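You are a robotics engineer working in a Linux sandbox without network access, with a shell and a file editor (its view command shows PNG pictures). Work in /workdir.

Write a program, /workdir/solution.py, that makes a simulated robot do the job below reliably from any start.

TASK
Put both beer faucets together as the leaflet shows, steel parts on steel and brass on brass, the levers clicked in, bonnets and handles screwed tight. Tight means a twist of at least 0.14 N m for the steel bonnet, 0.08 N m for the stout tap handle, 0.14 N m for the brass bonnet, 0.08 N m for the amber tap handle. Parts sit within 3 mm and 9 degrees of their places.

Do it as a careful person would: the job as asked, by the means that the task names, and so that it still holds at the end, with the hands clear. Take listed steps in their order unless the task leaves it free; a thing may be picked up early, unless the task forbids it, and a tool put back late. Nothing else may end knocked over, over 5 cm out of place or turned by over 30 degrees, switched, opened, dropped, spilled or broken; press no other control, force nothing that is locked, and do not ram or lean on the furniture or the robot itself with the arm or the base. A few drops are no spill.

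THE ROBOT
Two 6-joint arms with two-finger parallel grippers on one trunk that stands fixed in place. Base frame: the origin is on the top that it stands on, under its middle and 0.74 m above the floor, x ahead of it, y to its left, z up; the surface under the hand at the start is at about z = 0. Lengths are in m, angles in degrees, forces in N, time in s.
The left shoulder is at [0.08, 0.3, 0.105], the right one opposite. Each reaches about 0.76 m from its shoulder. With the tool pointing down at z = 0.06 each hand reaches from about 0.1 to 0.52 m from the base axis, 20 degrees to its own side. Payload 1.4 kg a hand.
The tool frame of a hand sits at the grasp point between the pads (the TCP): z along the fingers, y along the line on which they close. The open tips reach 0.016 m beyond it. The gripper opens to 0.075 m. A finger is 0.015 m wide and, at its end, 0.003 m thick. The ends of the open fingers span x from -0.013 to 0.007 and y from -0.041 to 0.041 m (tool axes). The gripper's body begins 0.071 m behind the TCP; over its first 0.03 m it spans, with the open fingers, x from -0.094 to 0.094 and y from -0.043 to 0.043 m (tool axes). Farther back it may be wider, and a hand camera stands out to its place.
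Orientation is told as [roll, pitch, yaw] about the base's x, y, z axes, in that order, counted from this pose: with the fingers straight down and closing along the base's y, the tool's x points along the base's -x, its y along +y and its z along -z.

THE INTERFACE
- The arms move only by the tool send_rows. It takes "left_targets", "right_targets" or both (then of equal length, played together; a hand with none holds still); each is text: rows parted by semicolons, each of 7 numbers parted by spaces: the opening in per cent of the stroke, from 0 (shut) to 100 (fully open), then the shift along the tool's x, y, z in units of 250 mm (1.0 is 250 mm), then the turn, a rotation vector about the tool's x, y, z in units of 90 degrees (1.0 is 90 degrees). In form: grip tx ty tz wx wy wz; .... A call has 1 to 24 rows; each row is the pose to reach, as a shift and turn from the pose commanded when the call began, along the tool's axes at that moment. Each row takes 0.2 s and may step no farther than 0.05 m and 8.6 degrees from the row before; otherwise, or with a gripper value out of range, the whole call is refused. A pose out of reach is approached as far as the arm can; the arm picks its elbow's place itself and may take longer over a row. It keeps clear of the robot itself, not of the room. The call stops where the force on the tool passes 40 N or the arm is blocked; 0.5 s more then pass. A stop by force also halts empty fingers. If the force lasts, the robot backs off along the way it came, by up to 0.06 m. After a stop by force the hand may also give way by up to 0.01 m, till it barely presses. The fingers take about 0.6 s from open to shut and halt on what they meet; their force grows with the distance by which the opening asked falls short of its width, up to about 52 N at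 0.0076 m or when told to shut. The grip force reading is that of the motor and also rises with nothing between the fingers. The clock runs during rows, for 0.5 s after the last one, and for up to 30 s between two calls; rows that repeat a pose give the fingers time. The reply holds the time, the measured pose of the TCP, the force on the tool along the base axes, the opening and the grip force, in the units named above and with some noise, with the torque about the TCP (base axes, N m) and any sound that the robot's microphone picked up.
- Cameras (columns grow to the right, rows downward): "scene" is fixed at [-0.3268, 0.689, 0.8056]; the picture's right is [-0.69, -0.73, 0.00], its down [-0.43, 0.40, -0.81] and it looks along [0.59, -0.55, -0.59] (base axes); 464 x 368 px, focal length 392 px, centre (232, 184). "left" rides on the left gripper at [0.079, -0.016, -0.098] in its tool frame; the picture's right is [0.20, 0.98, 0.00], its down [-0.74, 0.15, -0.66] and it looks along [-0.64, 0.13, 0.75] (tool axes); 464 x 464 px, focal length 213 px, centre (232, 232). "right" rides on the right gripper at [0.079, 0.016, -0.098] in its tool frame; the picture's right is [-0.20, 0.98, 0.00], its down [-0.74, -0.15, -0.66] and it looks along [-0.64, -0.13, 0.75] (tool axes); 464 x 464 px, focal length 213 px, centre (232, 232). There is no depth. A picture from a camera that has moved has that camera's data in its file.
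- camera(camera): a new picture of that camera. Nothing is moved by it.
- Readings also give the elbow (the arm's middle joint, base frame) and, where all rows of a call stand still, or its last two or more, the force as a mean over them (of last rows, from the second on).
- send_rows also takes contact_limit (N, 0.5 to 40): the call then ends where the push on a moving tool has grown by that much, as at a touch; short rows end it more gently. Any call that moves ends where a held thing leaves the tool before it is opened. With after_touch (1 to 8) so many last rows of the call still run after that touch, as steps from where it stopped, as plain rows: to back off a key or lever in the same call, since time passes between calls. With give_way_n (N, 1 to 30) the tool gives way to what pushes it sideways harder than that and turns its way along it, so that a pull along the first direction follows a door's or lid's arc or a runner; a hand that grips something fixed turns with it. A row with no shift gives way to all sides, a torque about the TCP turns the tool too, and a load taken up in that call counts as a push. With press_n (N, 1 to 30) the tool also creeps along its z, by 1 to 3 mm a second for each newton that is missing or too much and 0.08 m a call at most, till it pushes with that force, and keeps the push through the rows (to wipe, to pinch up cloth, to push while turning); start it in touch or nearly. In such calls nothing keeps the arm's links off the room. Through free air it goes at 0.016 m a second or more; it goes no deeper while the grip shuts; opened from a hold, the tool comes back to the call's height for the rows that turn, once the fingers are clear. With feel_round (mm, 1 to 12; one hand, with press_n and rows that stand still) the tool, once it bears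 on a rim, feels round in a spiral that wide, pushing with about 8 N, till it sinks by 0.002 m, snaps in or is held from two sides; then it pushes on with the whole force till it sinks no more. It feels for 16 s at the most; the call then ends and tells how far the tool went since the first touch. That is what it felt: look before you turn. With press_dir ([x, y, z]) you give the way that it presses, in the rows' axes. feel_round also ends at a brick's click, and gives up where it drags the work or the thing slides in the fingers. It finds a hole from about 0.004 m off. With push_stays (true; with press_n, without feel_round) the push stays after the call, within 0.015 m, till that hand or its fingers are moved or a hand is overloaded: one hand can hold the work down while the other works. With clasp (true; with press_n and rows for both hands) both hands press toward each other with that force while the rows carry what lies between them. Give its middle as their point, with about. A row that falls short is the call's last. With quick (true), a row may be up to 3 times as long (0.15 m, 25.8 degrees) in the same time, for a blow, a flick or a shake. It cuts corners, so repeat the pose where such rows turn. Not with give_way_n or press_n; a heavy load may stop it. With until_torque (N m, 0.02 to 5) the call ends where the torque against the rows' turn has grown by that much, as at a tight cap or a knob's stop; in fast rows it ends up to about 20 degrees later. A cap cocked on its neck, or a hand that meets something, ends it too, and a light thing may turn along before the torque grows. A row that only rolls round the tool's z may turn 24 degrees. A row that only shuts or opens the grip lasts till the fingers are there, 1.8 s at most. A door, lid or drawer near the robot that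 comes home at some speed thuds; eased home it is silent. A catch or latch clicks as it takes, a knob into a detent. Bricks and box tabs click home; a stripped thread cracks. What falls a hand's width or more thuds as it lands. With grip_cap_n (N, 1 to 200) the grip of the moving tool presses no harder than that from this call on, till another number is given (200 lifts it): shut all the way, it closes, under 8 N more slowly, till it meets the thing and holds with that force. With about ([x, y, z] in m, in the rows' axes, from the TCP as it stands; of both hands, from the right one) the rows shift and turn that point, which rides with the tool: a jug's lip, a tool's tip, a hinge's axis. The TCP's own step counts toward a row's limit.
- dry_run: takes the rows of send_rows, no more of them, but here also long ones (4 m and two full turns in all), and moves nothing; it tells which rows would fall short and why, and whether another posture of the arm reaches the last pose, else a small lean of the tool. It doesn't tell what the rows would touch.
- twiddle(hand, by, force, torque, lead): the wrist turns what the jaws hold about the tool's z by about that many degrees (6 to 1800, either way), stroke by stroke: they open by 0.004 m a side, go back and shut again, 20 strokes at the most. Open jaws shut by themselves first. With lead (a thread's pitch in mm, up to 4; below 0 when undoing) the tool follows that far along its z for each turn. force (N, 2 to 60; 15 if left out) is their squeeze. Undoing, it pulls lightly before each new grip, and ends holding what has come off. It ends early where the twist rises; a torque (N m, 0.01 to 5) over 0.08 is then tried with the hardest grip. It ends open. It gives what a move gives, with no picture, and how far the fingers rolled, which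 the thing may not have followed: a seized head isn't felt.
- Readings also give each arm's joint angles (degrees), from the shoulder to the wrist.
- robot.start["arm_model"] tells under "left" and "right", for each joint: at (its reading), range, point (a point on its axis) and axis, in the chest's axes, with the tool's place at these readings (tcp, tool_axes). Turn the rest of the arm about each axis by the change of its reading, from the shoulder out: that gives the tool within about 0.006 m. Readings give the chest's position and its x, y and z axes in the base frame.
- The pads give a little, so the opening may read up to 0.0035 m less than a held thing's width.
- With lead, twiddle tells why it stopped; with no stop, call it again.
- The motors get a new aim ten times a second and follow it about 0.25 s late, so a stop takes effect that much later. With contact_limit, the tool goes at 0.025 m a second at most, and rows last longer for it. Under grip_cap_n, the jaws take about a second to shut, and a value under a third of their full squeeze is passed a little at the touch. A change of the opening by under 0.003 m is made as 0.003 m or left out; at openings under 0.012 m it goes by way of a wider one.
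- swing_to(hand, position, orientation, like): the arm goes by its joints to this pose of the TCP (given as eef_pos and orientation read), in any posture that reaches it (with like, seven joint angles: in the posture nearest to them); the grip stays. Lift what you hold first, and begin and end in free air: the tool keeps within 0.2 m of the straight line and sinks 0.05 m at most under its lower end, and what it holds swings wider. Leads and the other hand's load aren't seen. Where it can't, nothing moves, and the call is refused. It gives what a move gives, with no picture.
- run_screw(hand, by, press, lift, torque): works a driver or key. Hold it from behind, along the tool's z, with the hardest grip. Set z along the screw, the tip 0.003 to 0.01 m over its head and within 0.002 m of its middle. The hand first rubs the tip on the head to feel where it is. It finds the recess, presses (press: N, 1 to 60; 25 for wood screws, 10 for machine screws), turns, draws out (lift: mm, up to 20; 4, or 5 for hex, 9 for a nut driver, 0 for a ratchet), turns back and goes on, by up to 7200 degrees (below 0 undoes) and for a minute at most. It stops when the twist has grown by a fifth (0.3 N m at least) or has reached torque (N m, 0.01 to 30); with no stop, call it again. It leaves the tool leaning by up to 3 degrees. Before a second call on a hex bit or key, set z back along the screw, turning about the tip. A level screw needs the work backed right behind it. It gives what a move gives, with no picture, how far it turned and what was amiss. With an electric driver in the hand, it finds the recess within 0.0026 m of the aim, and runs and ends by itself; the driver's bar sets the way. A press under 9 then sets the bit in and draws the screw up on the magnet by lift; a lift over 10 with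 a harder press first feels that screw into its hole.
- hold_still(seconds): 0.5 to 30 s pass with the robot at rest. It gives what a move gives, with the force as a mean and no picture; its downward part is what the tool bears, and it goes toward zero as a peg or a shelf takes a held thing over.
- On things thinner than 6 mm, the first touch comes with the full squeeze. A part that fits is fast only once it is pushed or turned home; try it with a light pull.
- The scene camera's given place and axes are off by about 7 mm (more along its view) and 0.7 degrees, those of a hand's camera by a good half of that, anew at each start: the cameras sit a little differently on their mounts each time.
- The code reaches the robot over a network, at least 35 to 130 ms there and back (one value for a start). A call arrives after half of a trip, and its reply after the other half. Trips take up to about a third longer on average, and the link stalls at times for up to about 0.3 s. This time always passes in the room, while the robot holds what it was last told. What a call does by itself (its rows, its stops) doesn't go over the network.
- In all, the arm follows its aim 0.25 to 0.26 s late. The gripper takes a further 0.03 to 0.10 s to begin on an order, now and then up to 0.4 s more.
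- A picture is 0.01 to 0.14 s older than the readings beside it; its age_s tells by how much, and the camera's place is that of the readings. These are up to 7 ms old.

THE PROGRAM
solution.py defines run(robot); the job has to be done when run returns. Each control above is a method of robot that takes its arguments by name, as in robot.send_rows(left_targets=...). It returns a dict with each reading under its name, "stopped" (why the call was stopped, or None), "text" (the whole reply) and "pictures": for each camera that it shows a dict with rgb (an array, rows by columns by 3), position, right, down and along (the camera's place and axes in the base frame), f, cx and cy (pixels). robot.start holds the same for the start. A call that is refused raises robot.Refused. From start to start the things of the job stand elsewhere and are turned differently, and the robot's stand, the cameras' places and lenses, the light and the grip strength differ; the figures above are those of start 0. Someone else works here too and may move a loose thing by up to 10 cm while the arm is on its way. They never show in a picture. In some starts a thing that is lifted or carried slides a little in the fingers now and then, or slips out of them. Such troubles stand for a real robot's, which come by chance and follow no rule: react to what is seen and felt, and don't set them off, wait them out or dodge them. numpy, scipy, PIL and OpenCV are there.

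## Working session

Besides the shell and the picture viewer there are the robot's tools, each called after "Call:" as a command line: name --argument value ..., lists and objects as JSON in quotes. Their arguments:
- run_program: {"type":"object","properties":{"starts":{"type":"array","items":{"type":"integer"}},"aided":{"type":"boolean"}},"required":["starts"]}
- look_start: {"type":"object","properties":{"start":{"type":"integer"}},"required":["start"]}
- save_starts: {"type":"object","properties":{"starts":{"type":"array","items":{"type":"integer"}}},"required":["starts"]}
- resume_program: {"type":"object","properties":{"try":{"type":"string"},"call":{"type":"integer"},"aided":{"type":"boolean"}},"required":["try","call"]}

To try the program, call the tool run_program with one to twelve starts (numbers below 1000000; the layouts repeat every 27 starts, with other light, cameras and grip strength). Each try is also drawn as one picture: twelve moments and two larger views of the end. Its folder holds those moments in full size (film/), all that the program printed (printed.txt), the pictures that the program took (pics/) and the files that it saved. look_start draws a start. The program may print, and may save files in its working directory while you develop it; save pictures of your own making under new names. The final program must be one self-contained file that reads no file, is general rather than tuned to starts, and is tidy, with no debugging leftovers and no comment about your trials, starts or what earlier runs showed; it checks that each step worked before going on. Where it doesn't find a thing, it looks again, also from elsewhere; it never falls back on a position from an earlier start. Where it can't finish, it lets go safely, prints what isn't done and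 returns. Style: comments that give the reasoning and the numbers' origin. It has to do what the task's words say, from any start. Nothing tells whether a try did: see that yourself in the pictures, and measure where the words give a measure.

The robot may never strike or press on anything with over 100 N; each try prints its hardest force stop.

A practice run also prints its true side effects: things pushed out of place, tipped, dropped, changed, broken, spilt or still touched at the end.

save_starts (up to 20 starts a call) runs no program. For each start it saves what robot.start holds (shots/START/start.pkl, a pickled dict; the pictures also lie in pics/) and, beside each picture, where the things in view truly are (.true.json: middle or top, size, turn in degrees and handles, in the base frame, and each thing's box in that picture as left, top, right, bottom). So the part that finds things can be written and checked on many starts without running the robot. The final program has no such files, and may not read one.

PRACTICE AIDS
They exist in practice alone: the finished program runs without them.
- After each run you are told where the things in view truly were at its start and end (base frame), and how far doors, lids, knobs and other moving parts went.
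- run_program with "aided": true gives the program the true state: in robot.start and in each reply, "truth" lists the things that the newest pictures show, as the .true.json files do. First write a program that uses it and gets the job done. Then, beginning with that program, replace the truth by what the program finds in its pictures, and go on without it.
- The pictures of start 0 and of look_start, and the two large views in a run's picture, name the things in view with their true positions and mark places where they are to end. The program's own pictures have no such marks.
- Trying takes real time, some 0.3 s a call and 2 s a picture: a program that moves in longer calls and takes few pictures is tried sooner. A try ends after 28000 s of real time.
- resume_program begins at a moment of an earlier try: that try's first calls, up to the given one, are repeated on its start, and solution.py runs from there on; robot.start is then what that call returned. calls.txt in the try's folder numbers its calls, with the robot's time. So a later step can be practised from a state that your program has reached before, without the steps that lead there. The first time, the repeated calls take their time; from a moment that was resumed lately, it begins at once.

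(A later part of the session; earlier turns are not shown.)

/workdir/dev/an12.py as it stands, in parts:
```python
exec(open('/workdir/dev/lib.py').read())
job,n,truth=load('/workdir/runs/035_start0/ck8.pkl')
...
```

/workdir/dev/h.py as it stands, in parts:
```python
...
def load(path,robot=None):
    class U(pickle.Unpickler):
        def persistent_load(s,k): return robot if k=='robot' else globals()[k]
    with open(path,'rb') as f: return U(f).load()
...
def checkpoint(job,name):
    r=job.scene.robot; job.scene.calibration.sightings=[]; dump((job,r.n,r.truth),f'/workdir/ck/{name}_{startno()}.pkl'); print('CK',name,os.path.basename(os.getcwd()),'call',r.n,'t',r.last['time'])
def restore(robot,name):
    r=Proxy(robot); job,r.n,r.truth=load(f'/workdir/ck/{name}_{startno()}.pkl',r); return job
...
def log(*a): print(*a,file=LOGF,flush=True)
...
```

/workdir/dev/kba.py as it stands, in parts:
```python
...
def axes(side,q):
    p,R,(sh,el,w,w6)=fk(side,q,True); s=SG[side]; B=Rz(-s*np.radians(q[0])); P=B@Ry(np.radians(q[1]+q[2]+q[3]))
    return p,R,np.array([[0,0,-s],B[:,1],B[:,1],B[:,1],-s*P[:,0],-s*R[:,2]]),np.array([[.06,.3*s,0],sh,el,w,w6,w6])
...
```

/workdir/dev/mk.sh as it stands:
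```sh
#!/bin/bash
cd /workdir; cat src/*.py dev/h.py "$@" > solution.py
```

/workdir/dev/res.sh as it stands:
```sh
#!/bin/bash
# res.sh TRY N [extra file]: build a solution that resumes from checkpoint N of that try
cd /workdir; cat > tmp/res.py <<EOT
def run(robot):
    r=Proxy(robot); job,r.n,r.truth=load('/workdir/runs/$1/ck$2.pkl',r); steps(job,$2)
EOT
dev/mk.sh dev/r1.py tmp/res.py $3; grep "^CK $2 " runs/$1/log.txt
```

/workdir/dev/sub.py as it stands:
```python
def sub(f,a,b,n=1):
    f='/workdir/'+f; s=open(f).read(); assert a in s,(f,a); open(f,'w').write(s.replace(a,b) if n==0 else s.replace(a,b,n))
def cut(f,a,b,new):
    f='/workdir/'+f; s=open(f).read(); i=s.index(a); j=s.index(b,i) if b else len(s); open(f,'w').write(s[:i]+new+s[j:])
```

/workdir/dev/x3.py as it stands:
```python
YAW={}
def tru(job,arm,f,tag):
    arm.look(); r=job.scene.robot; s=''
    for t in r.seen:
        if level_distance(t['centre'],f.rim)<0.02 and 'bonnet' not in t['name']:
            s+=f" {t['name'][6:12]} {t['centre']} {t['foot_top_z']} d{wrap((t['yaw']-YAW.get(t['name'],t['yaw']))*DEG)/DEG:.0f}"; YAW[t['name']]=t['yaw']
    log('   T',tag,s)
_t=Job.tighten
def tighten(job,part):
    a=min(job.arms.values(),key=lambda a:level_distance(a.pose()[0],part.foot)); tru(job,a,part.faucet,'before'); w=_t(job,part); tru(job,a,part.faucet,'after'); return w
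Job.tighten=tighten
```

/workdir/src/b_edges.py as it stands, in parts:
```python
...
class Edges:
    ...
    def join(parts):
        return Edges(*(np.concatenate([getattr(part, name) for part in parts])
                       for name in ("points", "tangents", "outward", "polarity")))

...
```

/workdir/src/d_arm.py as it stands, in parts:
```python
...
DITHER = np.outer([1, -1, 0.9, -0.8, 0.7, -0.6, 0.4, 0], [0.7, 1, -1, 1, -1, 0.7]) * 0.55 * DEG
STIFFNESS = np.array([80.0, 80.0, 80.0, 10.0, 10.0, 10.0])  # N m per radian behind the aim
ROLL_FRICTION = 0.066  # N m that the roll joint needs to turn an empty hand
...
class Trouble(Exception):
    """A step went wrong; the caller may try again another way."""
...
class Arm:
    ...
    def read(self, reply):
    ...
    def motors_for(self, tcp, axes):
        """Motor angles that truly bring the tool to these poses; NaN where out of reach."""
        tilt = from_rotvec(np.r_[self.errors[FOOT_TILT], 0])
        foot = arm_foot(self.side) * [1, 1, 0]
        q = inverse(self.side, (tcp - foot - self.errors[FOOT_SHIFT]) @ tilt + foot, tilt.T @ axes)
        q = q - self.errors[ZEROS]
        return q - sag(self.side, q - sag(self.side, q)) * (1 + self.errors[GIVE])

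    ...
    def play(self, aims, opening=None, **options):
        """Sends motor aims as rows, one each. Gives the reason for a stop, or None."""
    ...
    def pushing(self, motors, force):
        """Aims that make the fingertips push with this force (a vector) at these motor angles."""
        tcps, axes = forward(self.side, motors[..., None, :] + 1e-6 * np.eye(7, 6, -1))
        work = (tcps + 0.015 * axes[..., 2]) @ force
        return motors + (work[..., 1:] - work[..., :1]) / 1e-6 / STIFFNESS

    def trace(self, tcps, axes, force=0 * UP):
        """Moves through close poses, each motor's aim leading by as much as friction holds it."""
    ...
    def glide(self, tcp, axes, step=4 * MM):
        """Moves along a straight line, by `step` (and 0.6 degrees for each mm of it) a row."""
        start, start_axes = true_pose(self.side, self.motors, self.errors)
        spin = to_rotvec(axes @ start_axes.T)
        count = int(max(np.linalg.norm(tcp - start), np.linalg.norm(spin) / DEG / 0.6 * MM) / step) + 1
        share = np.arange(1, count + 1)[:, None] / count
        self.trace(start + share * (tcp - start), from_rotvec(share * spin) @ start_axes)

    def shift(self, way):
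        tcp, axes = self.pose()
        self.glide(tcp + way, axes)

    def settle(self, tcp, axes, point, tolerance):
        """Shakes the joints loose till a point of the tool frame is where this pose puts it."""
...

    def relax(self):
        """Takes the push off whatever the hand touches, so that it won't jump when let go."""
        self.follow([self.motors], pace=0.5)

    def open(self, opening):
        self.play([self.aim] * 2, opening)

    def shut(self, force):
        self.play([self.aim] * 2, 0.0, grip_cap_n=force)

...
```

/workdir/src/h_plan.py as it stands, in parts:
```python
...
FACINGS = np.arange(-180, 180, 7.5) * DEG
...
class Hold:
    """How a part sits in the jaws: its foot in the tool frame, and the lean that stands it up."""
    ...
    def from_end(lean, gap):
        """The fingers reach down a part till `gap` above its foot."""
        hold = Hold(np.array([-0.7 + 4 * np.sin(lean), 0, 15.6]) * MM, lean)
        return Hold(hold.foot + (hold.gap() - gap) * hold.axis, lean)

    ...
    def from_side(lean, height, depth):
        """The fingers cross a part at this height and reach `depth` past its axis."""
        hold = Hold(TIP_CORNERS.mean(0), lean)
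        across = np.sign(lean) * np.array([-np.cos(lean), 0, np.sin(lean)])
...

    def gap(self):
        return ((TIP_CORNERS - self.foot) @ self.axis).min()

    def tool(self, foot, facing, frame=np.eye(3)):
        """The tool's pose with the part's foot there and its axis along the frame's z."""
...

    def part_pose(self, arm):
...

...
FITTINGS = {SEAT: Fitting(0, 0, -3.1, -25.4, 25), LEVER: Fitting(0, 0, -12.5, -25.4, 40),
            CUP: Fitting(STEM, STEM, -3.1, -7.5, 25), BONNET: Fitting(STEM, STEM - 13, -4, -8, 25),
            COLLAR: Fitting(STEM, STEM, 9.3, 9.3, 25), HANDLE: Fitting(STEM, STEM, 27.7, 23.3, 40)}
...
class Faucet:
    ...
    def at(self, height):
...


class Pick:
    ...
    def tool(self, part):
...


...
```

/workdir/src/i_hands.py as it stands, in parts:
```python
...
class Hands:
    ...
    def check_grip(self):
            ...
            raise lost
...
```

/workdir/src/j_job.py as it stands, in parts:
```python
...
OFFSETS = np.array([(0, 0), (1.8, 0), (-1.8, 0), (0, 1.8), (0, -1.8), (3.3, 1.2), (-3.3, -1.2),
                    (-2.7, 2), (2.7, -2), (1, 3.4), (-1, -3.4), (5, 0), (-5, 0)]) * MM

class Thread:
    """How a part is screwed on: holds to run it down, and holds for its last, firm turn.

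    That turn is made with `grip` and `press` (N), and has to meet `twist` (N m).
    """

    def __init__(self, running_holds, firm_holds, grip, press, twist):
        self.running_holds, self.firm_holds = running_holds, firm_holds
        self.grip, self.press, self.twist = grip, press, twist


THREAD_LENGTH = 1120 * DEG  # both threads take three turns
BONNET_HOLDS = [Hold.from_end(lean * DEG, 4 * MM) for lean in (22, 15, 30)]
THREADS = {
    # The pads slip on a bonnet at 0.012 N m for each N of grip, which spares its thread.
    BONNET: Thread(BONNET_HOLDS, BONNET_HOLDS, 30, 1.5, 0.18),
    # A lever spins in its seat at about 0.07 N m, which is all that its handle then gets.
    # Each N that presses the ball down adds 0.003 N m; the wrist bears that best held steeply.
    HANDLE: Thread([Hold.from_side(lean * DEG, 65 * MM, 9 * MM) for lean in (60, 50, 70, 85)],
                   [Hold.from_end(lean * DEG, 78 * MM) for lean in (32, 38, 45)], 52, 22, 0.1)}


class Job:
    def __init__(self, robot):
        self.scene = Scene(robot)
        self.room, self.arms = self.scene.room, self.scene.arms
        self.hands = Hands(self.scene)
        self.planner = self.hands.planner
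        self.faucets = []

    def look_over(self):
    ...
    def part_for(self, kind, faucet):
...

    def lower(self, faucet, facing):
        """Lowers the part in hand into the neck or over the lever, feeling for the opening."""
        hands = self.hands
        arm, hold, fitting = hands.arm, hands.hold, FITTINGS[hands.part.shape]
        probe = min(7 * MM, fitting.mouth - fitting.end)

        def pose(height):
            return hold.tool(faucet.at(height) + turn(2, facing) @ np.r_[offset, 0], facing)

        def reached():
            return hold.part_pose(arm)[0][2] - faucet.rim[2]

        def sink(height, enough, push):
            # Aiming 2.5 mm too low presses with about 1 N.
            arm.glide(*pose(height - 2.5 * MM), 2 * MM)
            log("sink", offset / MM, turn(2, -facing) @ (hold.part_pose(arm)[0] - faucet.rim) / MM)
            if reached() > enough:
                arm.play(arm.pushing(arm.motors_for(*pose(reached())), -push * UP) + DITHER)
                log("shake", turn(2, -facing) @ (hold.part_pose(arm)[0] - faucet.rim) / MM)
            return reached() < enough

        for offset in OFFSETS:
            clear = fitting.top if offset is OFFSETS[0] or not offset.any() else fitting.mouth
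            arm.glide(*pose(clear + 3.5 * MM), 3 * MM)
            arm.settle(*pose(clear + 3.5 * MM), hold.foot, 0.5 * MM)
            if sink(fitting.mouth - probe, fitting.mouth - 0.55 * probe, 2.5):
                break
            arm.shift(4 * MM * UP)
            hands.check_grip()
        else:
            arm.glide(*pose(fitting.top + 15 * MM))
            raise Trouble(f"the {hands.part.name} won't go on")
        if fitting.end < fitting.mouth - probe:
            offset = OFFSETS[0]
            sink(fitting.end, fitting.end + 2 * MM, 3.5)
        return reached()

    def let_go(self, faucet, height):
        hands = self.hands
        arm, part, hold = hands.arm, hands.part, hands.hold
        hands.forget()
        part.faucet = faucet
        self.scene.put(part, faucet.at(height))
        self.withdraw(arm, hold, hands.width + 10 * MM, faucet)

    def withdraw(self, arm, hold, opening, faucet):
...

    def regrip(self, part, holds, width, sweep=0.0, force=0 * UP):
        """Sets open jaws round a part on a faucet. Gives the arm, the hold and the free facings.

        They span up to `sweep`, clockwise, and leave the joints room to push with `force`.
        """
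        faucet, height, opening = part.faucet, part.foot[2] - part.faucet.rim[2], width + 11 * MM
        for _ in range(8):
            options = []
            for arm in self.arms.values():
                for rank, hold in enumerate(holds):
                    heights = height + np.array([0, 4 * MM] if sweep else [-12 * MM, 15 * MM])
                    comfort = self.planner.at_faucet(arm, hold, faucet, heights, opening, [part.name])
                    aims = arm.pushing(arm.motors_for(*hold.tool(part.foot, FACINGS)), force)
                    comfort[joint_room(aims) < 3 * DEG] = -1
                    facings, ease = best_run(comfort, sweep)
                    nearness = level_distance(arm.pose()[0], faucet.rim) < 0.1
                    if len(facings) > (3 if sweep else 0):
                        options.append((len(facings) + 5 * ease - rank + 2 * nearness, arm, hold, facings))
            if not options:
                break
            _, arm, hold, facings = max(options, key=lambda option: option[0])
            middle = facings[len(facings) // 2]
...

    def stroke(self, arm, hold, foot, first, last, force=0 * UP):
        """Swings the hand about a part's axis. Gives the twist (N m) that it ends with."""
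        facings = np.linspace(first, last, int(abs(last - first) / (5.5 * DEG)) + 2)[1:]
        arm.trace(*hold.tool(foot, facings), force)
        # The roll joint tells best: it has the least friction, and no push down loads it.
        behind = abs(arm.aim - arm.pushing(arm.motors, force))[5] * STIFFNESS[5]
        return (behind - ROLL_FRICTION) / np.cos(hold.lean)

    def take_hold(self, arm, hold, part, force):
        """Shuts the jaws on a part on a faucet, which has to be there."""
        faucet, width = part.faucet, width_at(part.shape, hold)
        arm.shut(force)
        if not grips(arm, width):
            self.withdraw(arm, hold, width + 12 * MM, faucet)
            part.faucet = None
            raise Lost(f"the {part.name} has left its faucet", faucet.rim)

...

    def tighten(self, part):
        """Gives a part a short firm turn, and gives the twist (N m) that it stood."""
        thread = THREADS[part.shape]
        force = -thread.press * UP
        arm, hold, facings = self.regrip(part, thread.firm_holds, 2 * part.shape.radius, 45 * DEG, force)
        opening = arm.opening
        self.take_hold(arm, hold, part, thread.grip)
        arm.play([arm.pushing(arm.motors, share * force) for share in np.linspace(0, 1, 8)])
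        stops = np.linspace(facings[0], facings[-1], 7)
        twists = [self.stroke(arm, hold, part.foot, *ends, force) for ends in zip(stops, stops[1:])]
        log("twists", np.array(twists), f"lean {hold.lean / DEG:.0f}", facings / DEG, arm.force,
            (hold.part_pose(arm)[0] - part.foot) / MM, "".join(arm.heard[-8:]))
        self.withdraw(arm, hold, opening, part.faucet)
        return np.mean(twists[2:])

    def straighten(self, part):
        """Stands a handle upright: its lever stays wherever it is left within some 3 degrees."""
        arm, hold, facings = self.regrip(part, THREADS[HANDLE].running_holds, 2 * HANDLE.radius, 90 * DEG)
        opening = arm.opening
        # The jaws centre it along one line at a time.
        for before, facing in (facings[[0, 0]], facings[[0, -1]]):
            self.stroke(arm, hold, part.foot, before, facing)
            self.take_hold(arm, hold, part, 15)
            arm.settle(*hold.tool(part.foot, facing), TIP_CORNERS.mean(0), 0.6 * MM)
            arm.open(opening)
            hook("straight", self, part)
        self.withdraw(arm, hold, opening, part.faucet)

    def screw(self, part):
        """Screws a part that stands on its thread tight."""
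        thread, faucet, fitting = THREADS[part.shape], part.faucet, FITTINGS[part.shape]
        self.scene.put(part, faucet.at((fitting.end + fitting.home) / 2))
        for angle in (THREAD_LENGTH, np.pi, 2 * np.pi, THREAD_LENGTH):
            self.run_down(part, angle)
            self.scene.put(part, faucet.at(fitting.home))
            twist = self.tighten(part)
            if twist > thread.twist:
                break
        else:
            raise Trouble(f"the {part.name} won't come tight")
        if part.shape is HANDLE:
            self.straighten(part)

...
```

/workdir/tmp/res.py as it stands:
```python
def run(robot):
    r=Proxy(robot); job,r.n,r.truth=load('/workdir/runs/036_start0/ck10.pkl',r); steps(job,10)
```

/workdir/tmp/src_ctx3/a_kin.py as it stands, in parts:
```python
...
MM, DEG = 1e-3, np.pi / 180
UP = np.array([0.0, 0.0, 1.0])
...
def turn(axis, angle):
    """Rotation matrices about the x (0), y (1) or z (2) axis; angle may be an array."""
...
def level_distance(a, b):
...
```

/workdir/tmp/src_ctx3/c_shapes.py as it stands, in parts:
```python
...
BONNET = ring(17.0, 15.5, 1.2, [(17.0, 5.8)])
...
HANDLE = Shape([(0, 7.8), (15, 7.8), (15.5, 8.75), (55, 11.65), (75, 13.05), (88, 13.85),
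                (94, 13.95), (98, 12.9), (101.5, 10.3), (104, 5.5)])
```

```bash
cd /workdir
cat > tmp/e.py <<'EOT'
import sys; sys.path.insert(0,'/workdir/dev')
from sub import *
sub('src/d_arm.py','''        work = (tcps + 0.015 * axes[..., 2]) @ force
''','''        work = ((tcps + 0.015 * axes[..., 2]) * force[..., None, :]).sum(-1)
''')
cut('src/j_job.py','class Thread:','class Job:','''class Thread:
    """How a part is screwed on: holds to run it down, and holds for its last, firm turns.

    Those are made with `grip` and `load` (N; along the hand's facing and up), and have to
    meet `twist` (N m).
    """

    def __init__(self, running_holds, firm_holds, grip, load, twist):
        self.running_holds, self.firm_holds = running_holds, firm_holds
        self.grip, self.load, self.twist = grip, np.array([load[0], 0, load[1]]), twist


THREAD_LENGTH = 1120 * DEG  # both threads take three turns
BONNET_HOLDS = [Hold.from_end(lean * DEG, 4 * MM) for lean in (22, 15, 30)]
THREADS = {
    # The pads slip on a bonnet at 0.012 N m for each N of grip, which spares its thread.
    BONNET: Thread(BONNET_HOLDS, BONNET_HOLDS, 30, (0, -1.5), 0.18),
    # A lever spins in its seat at about 0.07 N m, which is all that its handle then gets.
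    # Leant on the bonnet it stands 0.016 N m more for each N. The light pull lifts the handle
    # off the collar, so that the twist that the wrist feels is the thread's own.
    HANDLE: Thread([Hold.from_side(lean * DEG, 65 * MM, 9 * MM) for lean in (60, 50, 70, 85)],
                   [Hold.from_end(lean * DEG, 78 * MM) for lean in (32, 38, 45)], 52, (7, 3), 0.11)}


''')
cut('src/j_job.py','    def lower(self','    def let_go','''    def lower(self, faucet, facing):
        """Lowers the part in hand into the neck or over the lever, feeling for the opening."""
        hands = self.hands
        arm, fitting = hands.arm, FITTINGS[hands.part.shape]
        probe = min(7 * MM, fitting.mouth - fitting.end)

        def pose(height, offset):
            return hands.hold.tool(faucet.at(height) + turn(2, facing) @ np.r_[offset, 0], facing)

        def reached():
            return hands.hold.part_pose(arm)[0][2] - faucet.rim[2]

        def hover(height, offset):
            arm.glide(*pose(height + 3.5 * MM, offset), 3 * MM)
            arm.settle(*pose(height + 3.5 * MM, offset), hands.hold.foot, 0.5 * MM)

        def sink(height, offset, enough, push):
            # Aiming 2.5 mm too low presses with about 1 N.
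            arm.glide(*pose(height - 2.5 * MM, offset), 2 * MM)
            log("sink", offset / MM, turn(2, -facing) @ (hands.hold.part_pose(arm)[0] - faucet.rim) / MM)
            if reached() > enough:
                arm.play(arm.pushing(arm.motors_for(*pose(reached(), offset)), -push * UP) + DITHER)
                log("shake", turn(2, -facing) @ (hands.hold.part_pose(arm)[0] - faucet.rim) / MM)
            return reached() < enough

        if fitting.mouth - fitting.end < 10 * MM:
            # So short a way in can only be told from a touch beside the opening.
            beside = np.array([0, 6 * MM])
            hover(fitting.top + 2 * MM, beside)
            sink(fitting.mouth - 3.5 * MM, beside, np.inf, 0)
            hands.hold = hands.hold.slid(fitting.mouth - reached())
            arm.shift(5 * MM * UP)
        for k, offset in enumerate(OFFSETS):
            hover(fitting.mouth if k else fitting.top, offset)
            if sink(fitting.mouth - probe, offset, fitting.mouth - 0.5 * probe, 2.5):
                break
            arm.shift(4 * MM * UP)
            hands.check_grip()
        else:
            raise Trouble(f"the {hands.part.name} won't go on")
        if fitting.end < fitting.mouth - probe:
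            sink(fitting.end, OFFSETS[0], fitting.end + 2 * MM, 3.5)
        hands.check_grip()

''')
sub('src/h_plan.py','''    def gap(self):''','''    def slid(self, way):
        return Hold(self.foot + way * self.axis, self.lean)

    def gap(self):''')
sub('src/j_job.py','''They span up to `sweep`, clockwise, and leave the joints room to push with `force`.''','''They span up to `sweep`, clockwise, and leave the joints room to push with `load`.''')
sub('src/j_job.py','sweep=0.0, force=0 * UP):','sweep=0.0, load=0 * UP):')
sub('src/j_job.py','''arm.pushing(arm.motors_for(*hold.tool(part.foot, FACINGS)), force)''','''arm.pushing(arm.motors_for(*hold.tool(part.foot, FACINGS)),
                                       turn(2, FACINGS) @ load)''')
cut('src/j_job.py','    def stroke(self','    def take_hold','''    def stroke(self, arm, hold, foot, first, last, load=0 * UP):
        """Swings the hand about a part's axis. Gives the twist (N m) that it ends with."""
        facings = np.linspace(first, last, int(abs(last - first) / (5.5 * DEG)) + 2)[1:]
        forces = turn(2, facings) @ load
        arm.trace(*hold.tool(foot, facings), forces)
        # The roll joint tells best: it has the least friction, and the load hardly turns it.
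        behind = abs(arm.aim - arm.pushing(arm.motors, forces[-1]))[5] * STIFFNESS[5]
        return (behind - ROLL_FRICTION) / np.cos(hold.lean)

''')
cut('src/j_job.py','    def tighten(self','    def straighten','''    def tighten(self, part):
        """Gives a part short firm turns; tells whether it stood the twist through two of them."""
        thread = THREADS[part.shape]
        arm, hold, facings = self.regrip(part, thread.firm_holds, 2 * part.shape.radius, 45 * DEG,
                                         thread.load)
        opening, stops, twists = arm.opening, np.linspace(facings[0], facings[-1], 7), [0]
        while True:
            self.take_hold(arm, hold, part, thread.grip)
            arm.lean_on(turn(2, facings[0]) @ thread.load)
            felt = [self.stroke(arm, hold, part.foot, *ends, thread.load) for ends in zip(stops, stops[1:])]
            twists.append(np.mean(felt[1:]))
            log("twists", np.array(felt), f"{arm.name} lean {hold.lean / DEG:.0f}", facings[[0, -1]] / DEG,
                (hold.part_pose(arm)[0] - part.foot) / MM, "".join(arm.heard[-8:]))
            tight = min(twists[-2:]) > thread.twist
            if tight or len(twists) > 4:
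                break
            arm.relax()
            arm.open(opening)
            self.stroke(arm, hold, part.foot, facings[-1], facings[0])
        arm.lean_on(-5 * UP)  # a lever that was pulled stays 1 mm up
        self.withdraw(arm, hold, opening, part.faucet)
        return tight

''')
sub('src/d_arm.py','''    def relax(self):''','''    def lean_on(self, force):
        """Builds up a push on what the hand holds or touches."""
        self.play(np.linspace(self.aim, self.pushing(self.motors, force), 7)[1:])

    def relax(self):''')
sub('src/j_job.py','''            twist = self.tighten(part)
            if twist > thread.twist:
                break''','''            if self.tighten(part):
                break''')
sub('src/j_job.py','''        thread, faucet, fitting = THREADS[part.shape], part.faucet, FITTINGS[part.shape]
''','''        faucet, fitting = part.faucet, FITTINGS[part.shape]
''')
EOT
python3 tmp/e.py; dev/res.sh 036_start0 10 dev/x3.py
```

```text
CK 10 754
```

Call:
resume_program --try "036_start0" --call 754 --aided true

```text
start 0: the program ran to its end; ended at 1970 s after 333 calls; force stops 0; side effects: none; picture: runs/051_start0/film.png
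truly, at the start (base frame, m): bearing cup middle [0.45, 0.145, 0.006], turned -171.0 degrees; lever seat middle [0.326, -0.376, 0.005], turned -149.0 degrees; steel lever middle [0.339, -0.099, 0.009], turned -74.0 degrees; steel bonnet middle [0.179, -0.209, 0.009], turned 149.0 degrees; stout tap handle middle [0.168, 0.202, 0.012], turned -19.0 degrees; brass lever middle [0.295, 0.218, 0.007], turned -65.0 degrees; brass bonnet middle [0.394, 0.18, 0.009], turned -73.0 degrees; amber tap handle middle [0.402, -0.305, 0.011], turned -30.0 degrees; drying board middle [0.36, 0.305, 0.014], turned -90.0 degrees; drying board middle [0.338, -0.228, 0.014], turned -76.0 degrees; faucet parts card middle [0.581, -0.264, 0.142], turned -99.0 degrees; leaflet middle [0.597, 0.41, 0.133], turned -77.0 degrees
truly, at the end (base frame, m): steel collar middle [0.235, 0.11, 0.147], turned -81.0 degrees; brass collar middle [0.235, -0.01, 0.147], turned -7.0 degrees; steel lever middle [0.235, 0.11, 0.137], turned -54.0 degrees; steel bonnet middle [0.235, 0.11, 0.132], turned 166.0 degrees; stout tap handle middle [0.236, 0.109, 0.207], turned 14.0 degrees; brass lever middle [0.235, -0.01, 0.137], turned -113.0 degrees; brass bonnet middle [0.235, -0.01, 0.132], turned -110.0 degrees; amber tap handle middle [0.235, -0.011, 0.207], turned 48.0 degrees; drying board middle [0.36, 0.305, 0.014], turned -90.0 degrees; leaflet middle [0.597, 0.41, 0.133], turned -77.0 degrees; drying board middle [0.338, -0.228, 0.014], turned -76.0 degrees
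```

```bash
cd /workdir; cat runs/051_start0/log.txt | cut -c1-220
```

```text
===== 10 handle steel call 754 t 1296.5
stout handle left lean 64 merit 0.97 
felt -0.1 seen 0.8
hold [-0.74 -0.    1.73] -1.4 [0.41]
  true hold [4.87 0.53 0.02] tilt 86/87
  true over [ 4.92  0.25 -1.54] tilt 0/4
sink [0. 6.] [-0.09  5.17 32.8 ]
sink [0. 0.] [ 1.71 -0.4  35.37]
shake [ 0.1  -0.01 35.61]
sink [1.8 0. ] [ 1.34  2.09 27.84]
sink [0. 0.] [ 0.48  2.08 27.66]
left 1000 twist -0.05 width 25.0 
left 880 twist 0.04 width 25.7 
left 760 twist -0.10 width 25.2 
left 640 twist 0.13 width 24.8 
left 520 twist -0.01 width 25.6 
left 400 twist 0.03 width 25.7 
left 280 twist 0.08 width 25.2 
left 160 twist 0.12 width 25.4 
left 40 twist 0.14 width 25.9 
left -80 twist 0.17 width 25.0 
   T before  collar [0.235, 0.11, 0.147] [0.14, 0.154] d0 lever [0.235, 0.11, 0.136] [0.105, 0.167] d0 tap ha [0.236, 0.109, 0.206] [0.154, 0.258] d0
twists [0.05 0.04 0.05 0.15 0.14 0.14] right lean 38 [82.5 37.5] [12.4   9.59  3.95] 
twists [0.11 0.12 0.16 0.18 0.17 0.11] right lean 38 [82.5 37.5] [10.5   7.46  3.53] 
twists [0.22 0.25 0.3  0.37 0.32 0.33] right lean 38 [82.5 37.5] [13.26  3.94  3.22] 
   T after  collar [0.236, 0.111, 0.147] [0.14, 0.154] d-6 lever [0.235, 0.11, 0.137] [0.106, 0.168] d-113 tap ha [0.236, 0.111, 0.207] [0.155, 0.259] d-133
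  straight [0.235, 0.111, 0.207] 0 14.0
  straight [0.236, 0.109, 0.207] 1 14.0
  done [0.236, 0.109, 0.207] 1 [ 3.51  0.93 -0.8 ]
CK 11 927
===== 11 handle brass call 927 t 1642.4
amber handle right lean 81 merit 0.81 
felt 0.0 seen -0.2
hold [ 0.57  0.   -2.24] 1.7 [0.52]
  true hold [ 2.27 -0.46  3.08] tilt 90/88
  true over [ 1.87 -1.65  0.59] tilt 0/1
sink [0. 6.] [ 1.88  5.3  35.11]
sink [0. 0.] [ 2.18 -0.79 34.18]
shake [-2.53  0.07 26.78]
sink [0. 0.] [ 0.4  -0.11 27.47]
left 1000 twist 0.08 width 25.0 
left 880 twist -0.10 width 25.7 
left 760 twist 0.08 width 25.2 
left 640 twist 0.18 width 25.0 
left 520 twist -0.03 width 25.9 
left 400 twist -0.00 width 25.2 
left 280 twist 0.17 width 24.8 
left 160 twist 0.01 width 25.7 
left 40 twist 0.15 width 25.6 
left -80 twist 0.03 width 24.8 
   T before  collar [0.236, -0.011, 0.147] [0.14, 0.154] d0 lever [0.235, -0.01, 0.136] [0.105, 0.167] d0 tap ha [0.236, -0.011, 0.206] [0.154, 0.258] d0
twists [0.01 0.09 0.13 0.09 0.15 0.19] right lean 32 [82.5 37.5] [10.69  9.12  3.73] 
twists [0.08 0.1  0.13 0.12 0.09 0.18] right lean 32 [82.5 37.5] [8.11 7.39 2.14] 
   T after  collar [0.236, -0.009, 0.147] [0.14, 0.154] d-4 lever [0.235, -0.01, 0.137] [0.106, 0.168] d-72 tap ha [0.236, -0.009, 0.207] [0.155, 0.259] d-86
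  straight [0.235, -0.008, 0.207] 1 48.0
  straight [0.235, -0.011, 0.207] 0 48.0
  done [0.235, -0.011, 0.207] 0 [ 3.96  0.93 -0.8 ]
CK 12 1087
```

View /workdir/runs/051_start0/film.png

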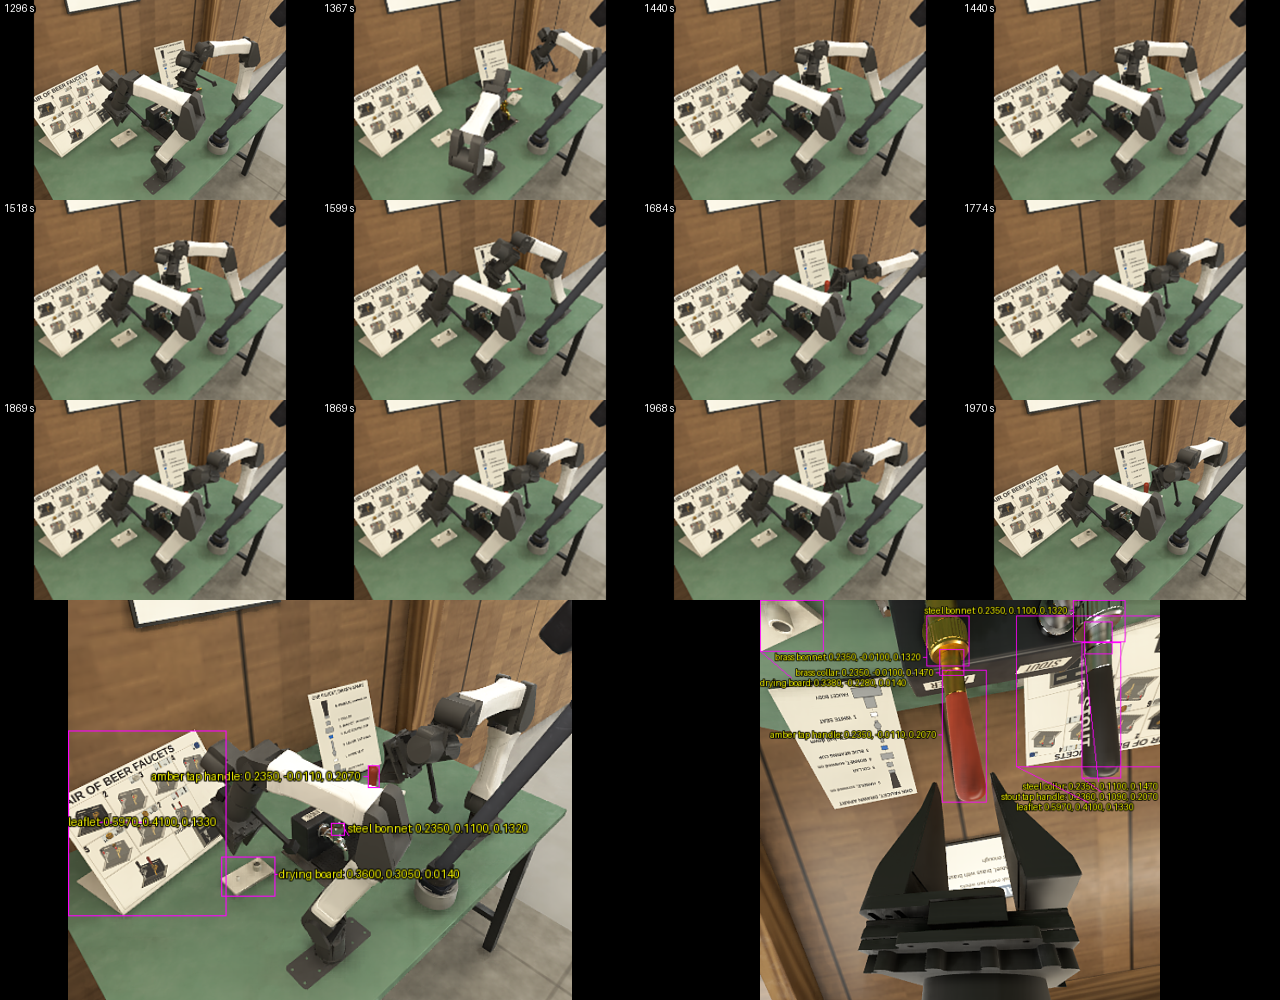

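```bash
cd /workdir; cat > dev/x4.py <<'EOT'
def run(robot):
    job=restore(robot,'down'); r=job.scene.robot; f=job.faucets[0]; part=job.part_for('handle',f); foot=part.foot; D=[]
    def state():
        Y={t['name'].split()[-1]:t for t in r.seen if level_distance(t['centre'],f.rim)<0.02}
        return (Y['handle']['yaw']-Y['lever']['yaw'])%360,Y['collar']['yaw'],Y['lever']['tilt'],Y['lever']['foot_top_z'][0]
    arm,hold,F=job.regrip(part,THREADS[HANDLE].firm_holds[:1],28*MM,45*DEG); log(arm.name,hold.lean/DEG,F/DEG); at=[F[0]]; op=arm.opening
    def turn_(cw=1,pull=0,side=0,grip=52,n=6,seat=0):
        a,b=(F[0],F[-1])[::1 if cw else -1]; job.stroke(arm,hold,foot,at[0],a); at[0]=b
        if grip: arm.shut(grip)
        load=np.array([side,0,pull]); arm.lean_on(turn(2,a)@load); S=np.linspace(a,b,n+1); out=[]
        for u,v in zip(S,S[1:]):
            tw=job.stroke(arm,hold,foot,u,v,load); out.append((tw,*state()))
        out=np.array(out)
        log('cw' if cw else 'ccw','pull',pull,'side',side,'g',grip,'tw',np.round(out[:,0],2),'rel',out[:,1].astype(int),'tilt',out[-1,3],'z',out[-1,4],''.join(arm.heard[-12:]))
        if seat:
            arm.play(arm.pushing(arm.motors_for(*hold.tool(foot,b)),-seat*UP)*np.linspace(0,1,7)[1:,None]+arm.aim*np.linspace(1,0,7)[1:,None]); log('  seat',seat,state())
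            arm.play(arm.aim+DITHER); log('  dither',state())
        arm.relax(); arm.open(op)
    turn_(1); turn_(1)
    turn_(1,3,7,30); turn_(1,3,7,30,seat=4); turn_(1,3,7,30,seat=8); turn_(1,3,7,38,seat=6); turn_(1,3,7,38)
    for side in (10,13,16,19,22): turn_(1,3,side)
EOT
dev/mk.sh dev/x4.py
```

```text
(no output)
```

Call:
resume_program --try "049_start0" --call 834 --aided true

```text
start 0: the program crashed; ended at 1502 s after 11 calls; force stops 0; side effects: faucet handle0 is still touched; picture: runs/052_start0/film.png
truly, at the start (base frame, m): bearing cup middle [0.45, 0.145, 0.006], turned -171.0 degrees; lever seat middle [0.326, -0.376, 0.005], turned -149.0 degrees; steel lever middle [0.339, -0.099, 0.009], turned -74.0 degrees; steel bonnet middle [0.179, -0.209, 0.009], turned 149.0 degrees; stout tap handle middle [0.168, 0.202, 0.012], turned -19.0 degrees; brass lever middle [0.295, 0.218, 0.007], turned -65.0 degrees; brass bonnet middle [0.394, 0.18, 0.009], turned -73.0 degrees; amber tap handle middle [0.402, -0.305, 0.011], turned -30.0 degrees; drying board middle [0.36, 0.305, 0.014], turned -90.0 degrees; drying board middle [0.338, -0.228, 0.014], turned -76.0 degrees; faucet parts card middle [0.581, -0.264, 0.142], turned -99.0 degrees; leaflet middle [0.597, 0.41, 0.133], turned -77.0 degrees
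truly, at the end (base frame, m): brass bonnet middle [0.235, -0.01, 0.132], turned -110.0 degrees; amber tap handle middle [0.402, -0.305, 0.011], turned -30.0 degrees; drying board middle [0.338, -0.228, 0.014], turned -76.0 degrees; faucet parts card middle [0.581, -0.264, 0.142], turned -99.0 degrees; drying board middle [0.36, 0.305, 0.014], turned -90.0 degrees
Traceback (most recent call last):
  File "solution.py", line 2490, in run
    turn_(1); turn_(1)
    ~~~~~^^^
  File "solution.py", line 2483, in turn_
    tw=job.stroke(arm,hold,foot,u,v,load); out.append((tw,*state()))
                                                           ~~~~~^^
  File "solution.py", line 2476, in state
    return (Y['handle']['yaw']-Y['lever']['yaw'])%360,Y['collar']['yaw'],Y['lever']['tilt'],Y['lever']['foot_top_z'][0]
                               ~^^^^^^^^^
KeyError: 'lever'
```

```bash
cd /workdir; cat runs/052_start0/log.txt | cut -c1-220; tail -5 runs/052_start0/printed.txt
```

```text
left 32.0 [-22.5 -30.  -37.5 -45.  -52.5 -60.  -67.5]
                                                           ~~~~~^^
  File "solution.py", line 2476, in state
    return (Y['handle']['yaw']-Y['lever']['yaw'])%360,Y['collar']['yaw'],Y['lever']['tilt'],Y['lever']['foot_top_z'][0]
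                               ~^^^^^^^^^
KeyError: 'lever'
```

```bash
cd /workdir; python3 - <<'EOT'
s=open('dev/x4.py').read()
s=s.replace("def run(robot):\n    job=restore(robot,'down'); r=job.scene.robot; f=job.faucets[0]; part=job.part_for('handle',f); foot=part.foot; D=[]","def exp(job,part):\n    r=job.scene.robot; f=part.faucet; foot=part.foot; D=[]; checkpoint(job,'down')")
s+="    raise Halt\nJob.tighten=exp\n"
open('dev/x4.py','w').write(s)
EOT
dev/res.sh 036_start0 10 dev/x4.py
```

```text
CK 10 754
```

Call:
resume_program --try "036_start0" --call 754 --aided true

```text
start 0: the program ran to its end; ended at 1698 s after 231 calls; force stops 0; side effects: none; picture: runs/053_start0/film.png
truly, at the start (base frame, m): bearing cup middle [0.45, 0.145, 0.006], turned -171.0 degrees; lever seat middle [0.326, -0.376, 0.005], turned -149.0 degrees; steel lever middle [0.339, -0.099, 0.009], turned -74.0 degrees; steel bonnet middle [0.179, -0.209, 0.009], turned 149.0 degrees; stout tap handle middle [0.168, 0.202, 0.012], turned -19.0 degrees; brass lever middle [0.295, 0.218, 0.007], turned -65.0 degrees; brass bonnet middle [0.394, 0.18, 0.009], turned -73.0 degrees; amber tap handle middle [0.402, -0.305, 0.011], turned -30.0 degrees; drying board middle [0.36, 0.305, 0.014], turned -90.0 degrees; drying board middle [0.338, -0.228, 0.014], turned -76.0 degrees; faucet parts card middle [0.581, -0.264, 0.142], turned -99.0 degrees; leaflet middle [0.597, 0.41, 0.133], turned -77.0 degrees
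truly, at the end (base frame, m): steel collar middle [0.234, 0.11, 0.147], turned 4.0 degrees; steel bonnet middle [0.235, 0.11, 0.132], turned 166.0 degrees; stout tap handle middle [0.291, 0.133, 0.142], turned -65.0 degrees; brass bonnet middle [0.235, -0.01, 0.132], turned -110.0 degrees; amber tap handle middle [0.402, -0.305, 0.011], turned -30.0 degrees; drying board middle [0.338, -0.228, 0.014], turned -76.0 degrees; drying board middle [0.36, 0.305, 0.014], turned -90.0 degrees; faucet parts card middle [0.581, -0.264, 0.142], turned -99.0 degrees; leaflet middle [0.597, 0.41, 0.133], turned -77.0 degrees
Traceback (most recent call last):
  File "solution.py", line 2490, in steps
    try: job.fit(kind,f)
         ~~~~~~~^^^^^^^^
  File "solution.py", line 2387, in fit
    self.place(part, faucet)
    ~~~~~~~~~~^^^^^^^^^^^^^^
  File "solution.py", line 2362, in place
    self.hands.fetch(part, faucet)
    ~~~~~~~~~~~~~~~~^^^^^^^^^^^^^^
  File "solution.py", line 2077, in fetch
    raise Trouble(f"no hand can get at the {part.name}")
<run_path>.Trouble: no hand can get at the stout handle
```

```bash
cd /workdir; cat runs/053_start0/log.txt | cut -c1-220; tail -5 runs/053_start0/printed.txt
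```

```text
===== 10 handle steel call 754 t 1296.5
stout handle left lean 64 merit 0.97 
felt -0.1 seen 0.6
hold [-0.84 -0.    5.55] -4.7 [0.37]
  true hold [ 4.45 -0.5  -0.94] tilt 83/87
  true over [ 5.09 -0.82 -1.54] tilt 0/6
sink [0. 6.] [ 0.86  5.72 34.35]
sink [0. 0.] [ 3.45 -0.89 35.4 ]
shake [ 1.56 -0.56 35.26]
sink [1.8 0. ] [ 5.    0.11 35.09]
shake [ 3.17  0.94 33.77]
sink [-1.8  0. ] [ 1.64 -0.13 34.9 ]
shake [-0.71  0.14 34.81]
sink [0.  1.8] [ 2.88  0.1  35.41]
shake [ 0.27  1.04 35.34]
sink [ 0.  -1.8] [ 2.39 -2.64 35.31]
shake [ 0.85 -2.31 35.23]
sink [3.3 1.2] [ 5.06  1.91 30.2 ]
sink [0. 0.] [ 4.1   1.1  29.85]
shake [ 2.25  1.99 27.64]
the stout handle has left its faucet
Traceback (most recent call last):
  File "solution.py", line 2490, in steps
    try: job.fit(kind,f)
         ~~~~~~~^^^^^^^^
  File "solution.py", line 2387, in fit
    self.place(part, faucet)
    ~~~~~~~~~~^^^^^^^^^^^^^^
  File "solution.py", line 2362, in place
    self.hands.fetch(part, faucet)
    ~~~~~~~~~~~~~~~~^^^^^^^^^^^^^^
  File "solution.py", line 2077, in fetch
    raise Trouble(f"no hand can get at the {part.name}")
<run_path>.Trouble: no hand can get at the stout handle

    self.hands.fetch(part, faucet)
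    ~~~~~~~~~~~~~~~~^^^^^^^^^^^^^^
  File "solution.py", line 2077, in fetch
    raise Trouble(f"no hand can get at the {part.name}")
<run_path>.Trouble: no hand can get at the stout handle
```

```bash
cd /workdir/runs/053_start0; ls . pics | head -60; grep -n "" calls.txt | sed -n 755,850p | cut -c1-150 | awk 'NR%1==0' | cut -c1-110 | tail -75
```

```text
.:
0774_hold.pkl
0774_hold.png
0778_over.pkl
0778_over.png
calls.txt
film
film.png
log.txt
pics
printed.txt
solution.py

pics:
1000_right.json
1000_right.png
1003_right.json
1003_right.png
1006_right.json
1006_right.png
1009_right.json
1009_right.png
1012_right.json
1012_right.png
1015_right.json
1015_right.png
1018_right.json
1018_right.png
1021_right.json
1021_right.png
1024_right.json
1024_right.png
1028_right.json
1028_right.png
1032_right.json
1032_right.png
1036_right.json
1036_right.png
1039_right.json
1039_right.png
1043_right.json
1043_right.png
1046_right.json
1046_right.png
1049_right.json
1049_right.png
1052_right.json
1052_right.png
816_right.json
816_right.png
821_left.json
821_left.png
825_left.json
825_left.png
829_left.json
829_left.png
836_left.json
836_left.png
840_left.json
840_left.png
776:776 1336.0 s send_rows
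777:777 1336.1 s dry_run
778:778 1336.2 s camera
779:779 1337.9 s send_rows
780:780 1340.1 s send_rows
781:781 1342.4 s send_rows
782:782 1344.6 s send_rows
783:783 1346.5 s send_rows
784:784 1347.5 s send_rows
785:785 1348.7 s send_rows
786:786 1351.0 s send_rows
787:787 1353.2 s send_rows
788:788 1355.4 s send_rows
789:789 1357.7 s send_rows
790:790 1359.9 s send_rows
791:791 1362.0 s send_rows
792:792 1364.2 s send_rows
793:793 1365.0 s send_rows
794:794 1366.1 s send_rows
795:795 1368.3 s send_rows
796:796 1370.5 s send_rows
797:797 1372.8 s send_rows
798:798 1375.0 s send_rows
799:799 1377.1 s send_rows
800:800 1379.3 s send_rows
801:801 1380.2 s send_rows
802:802 1381.4 s send_rows
803:803 1383.7 s send_rows
804:804 1386.0 s send_rows
805:805 1388.0 s send_rows
806:806 1390.3 s send_rows
807:807 1391.1 s send_rows
808:808 1392.2 s send_rows
809:809 1394.4 s send_rows
810:810 1396.6 s send_rows
811:811 1398.9 s send_rows
812:812 1401.1 s send_rows
813:813 1403.1 s send_rows
814:814 1405.4 s send_rows
815:815 1406.2 s send_rows
816:816 1407.1 s send_rows
817:817 1409.3 s send_rows
818:818 1411.5 s send_rows
819:819 1413.8 s send_rows
820:820 1416.0 s send_rows
821:821 1418.0 s send_rows
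822:822 1420.3 s send_rows
823:823 1421.1 s send_rows
824:824 1422.6 s send_rows
825:825 1424.8 s send_rows
826:826 1427.1 s send_rows
827:827 1429.3 s send_rows
828:828 1431.5 s send_rows
829:829 1433.8 s send_rows
830:830 1436.0 s send_rows
831:831 1438.2 s send_rows
832:832 1439.7 s send_rows
833:833 1441.9 s send_rows
834:834 1444.8 s send_rows
835:835 1445.8 s send_rows
836:836 1447.0 s send_rows
837:837 1448.9 s send_rows
838:838 1449.1 s dry_run
839:839 1453.0 s send_rows
840:840 1453.1 s dry_run
841:841 1456.9 s send_rows
842:842 1457.0 s dry_run
843:843 1460.1 s send_rows
844:844 1462.3 s send_rows
845:845 1464.6 s send_rows
846:846 1467.4 s send_rows
847:847 1470.2 s send_rows
848:848 1471.3 s send_rows
849:849 1472.7 s send_rows
850:850 1474.5 s send_rows
```

View /workdir/runs/053_start0/film.png

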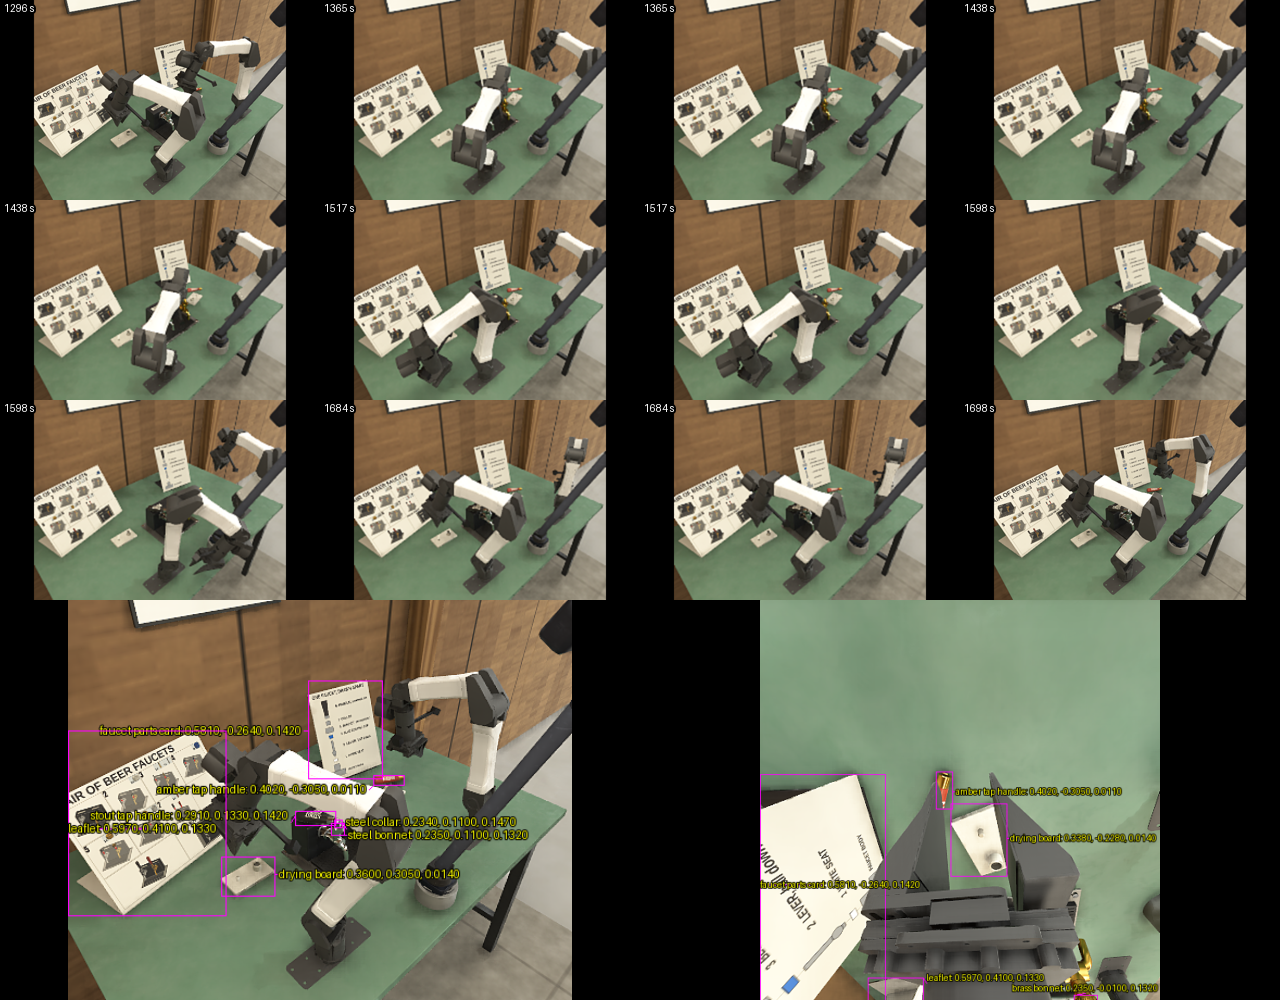

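```bash
cd /workdir; python3 - <<'EOT'
import cv2,numpy as np
ims=[cv2.imread(f) for f in ['runs/053_start0/0774_hold.png','runs/053_start0/0778_over.png']]
import glob
ims+=[cv2.imread(f) for f in sorted(glob.glob('runs/051_start0/*_hold.png')+glob.glob('runs/051_start0/*_over.png'))]
cv2.imwrite('tmp/m.png',np.vstack([np.hstack(ims[0::2]),np.hstack(ims[1::2])]))
EOT
```

```text
(no output)
```

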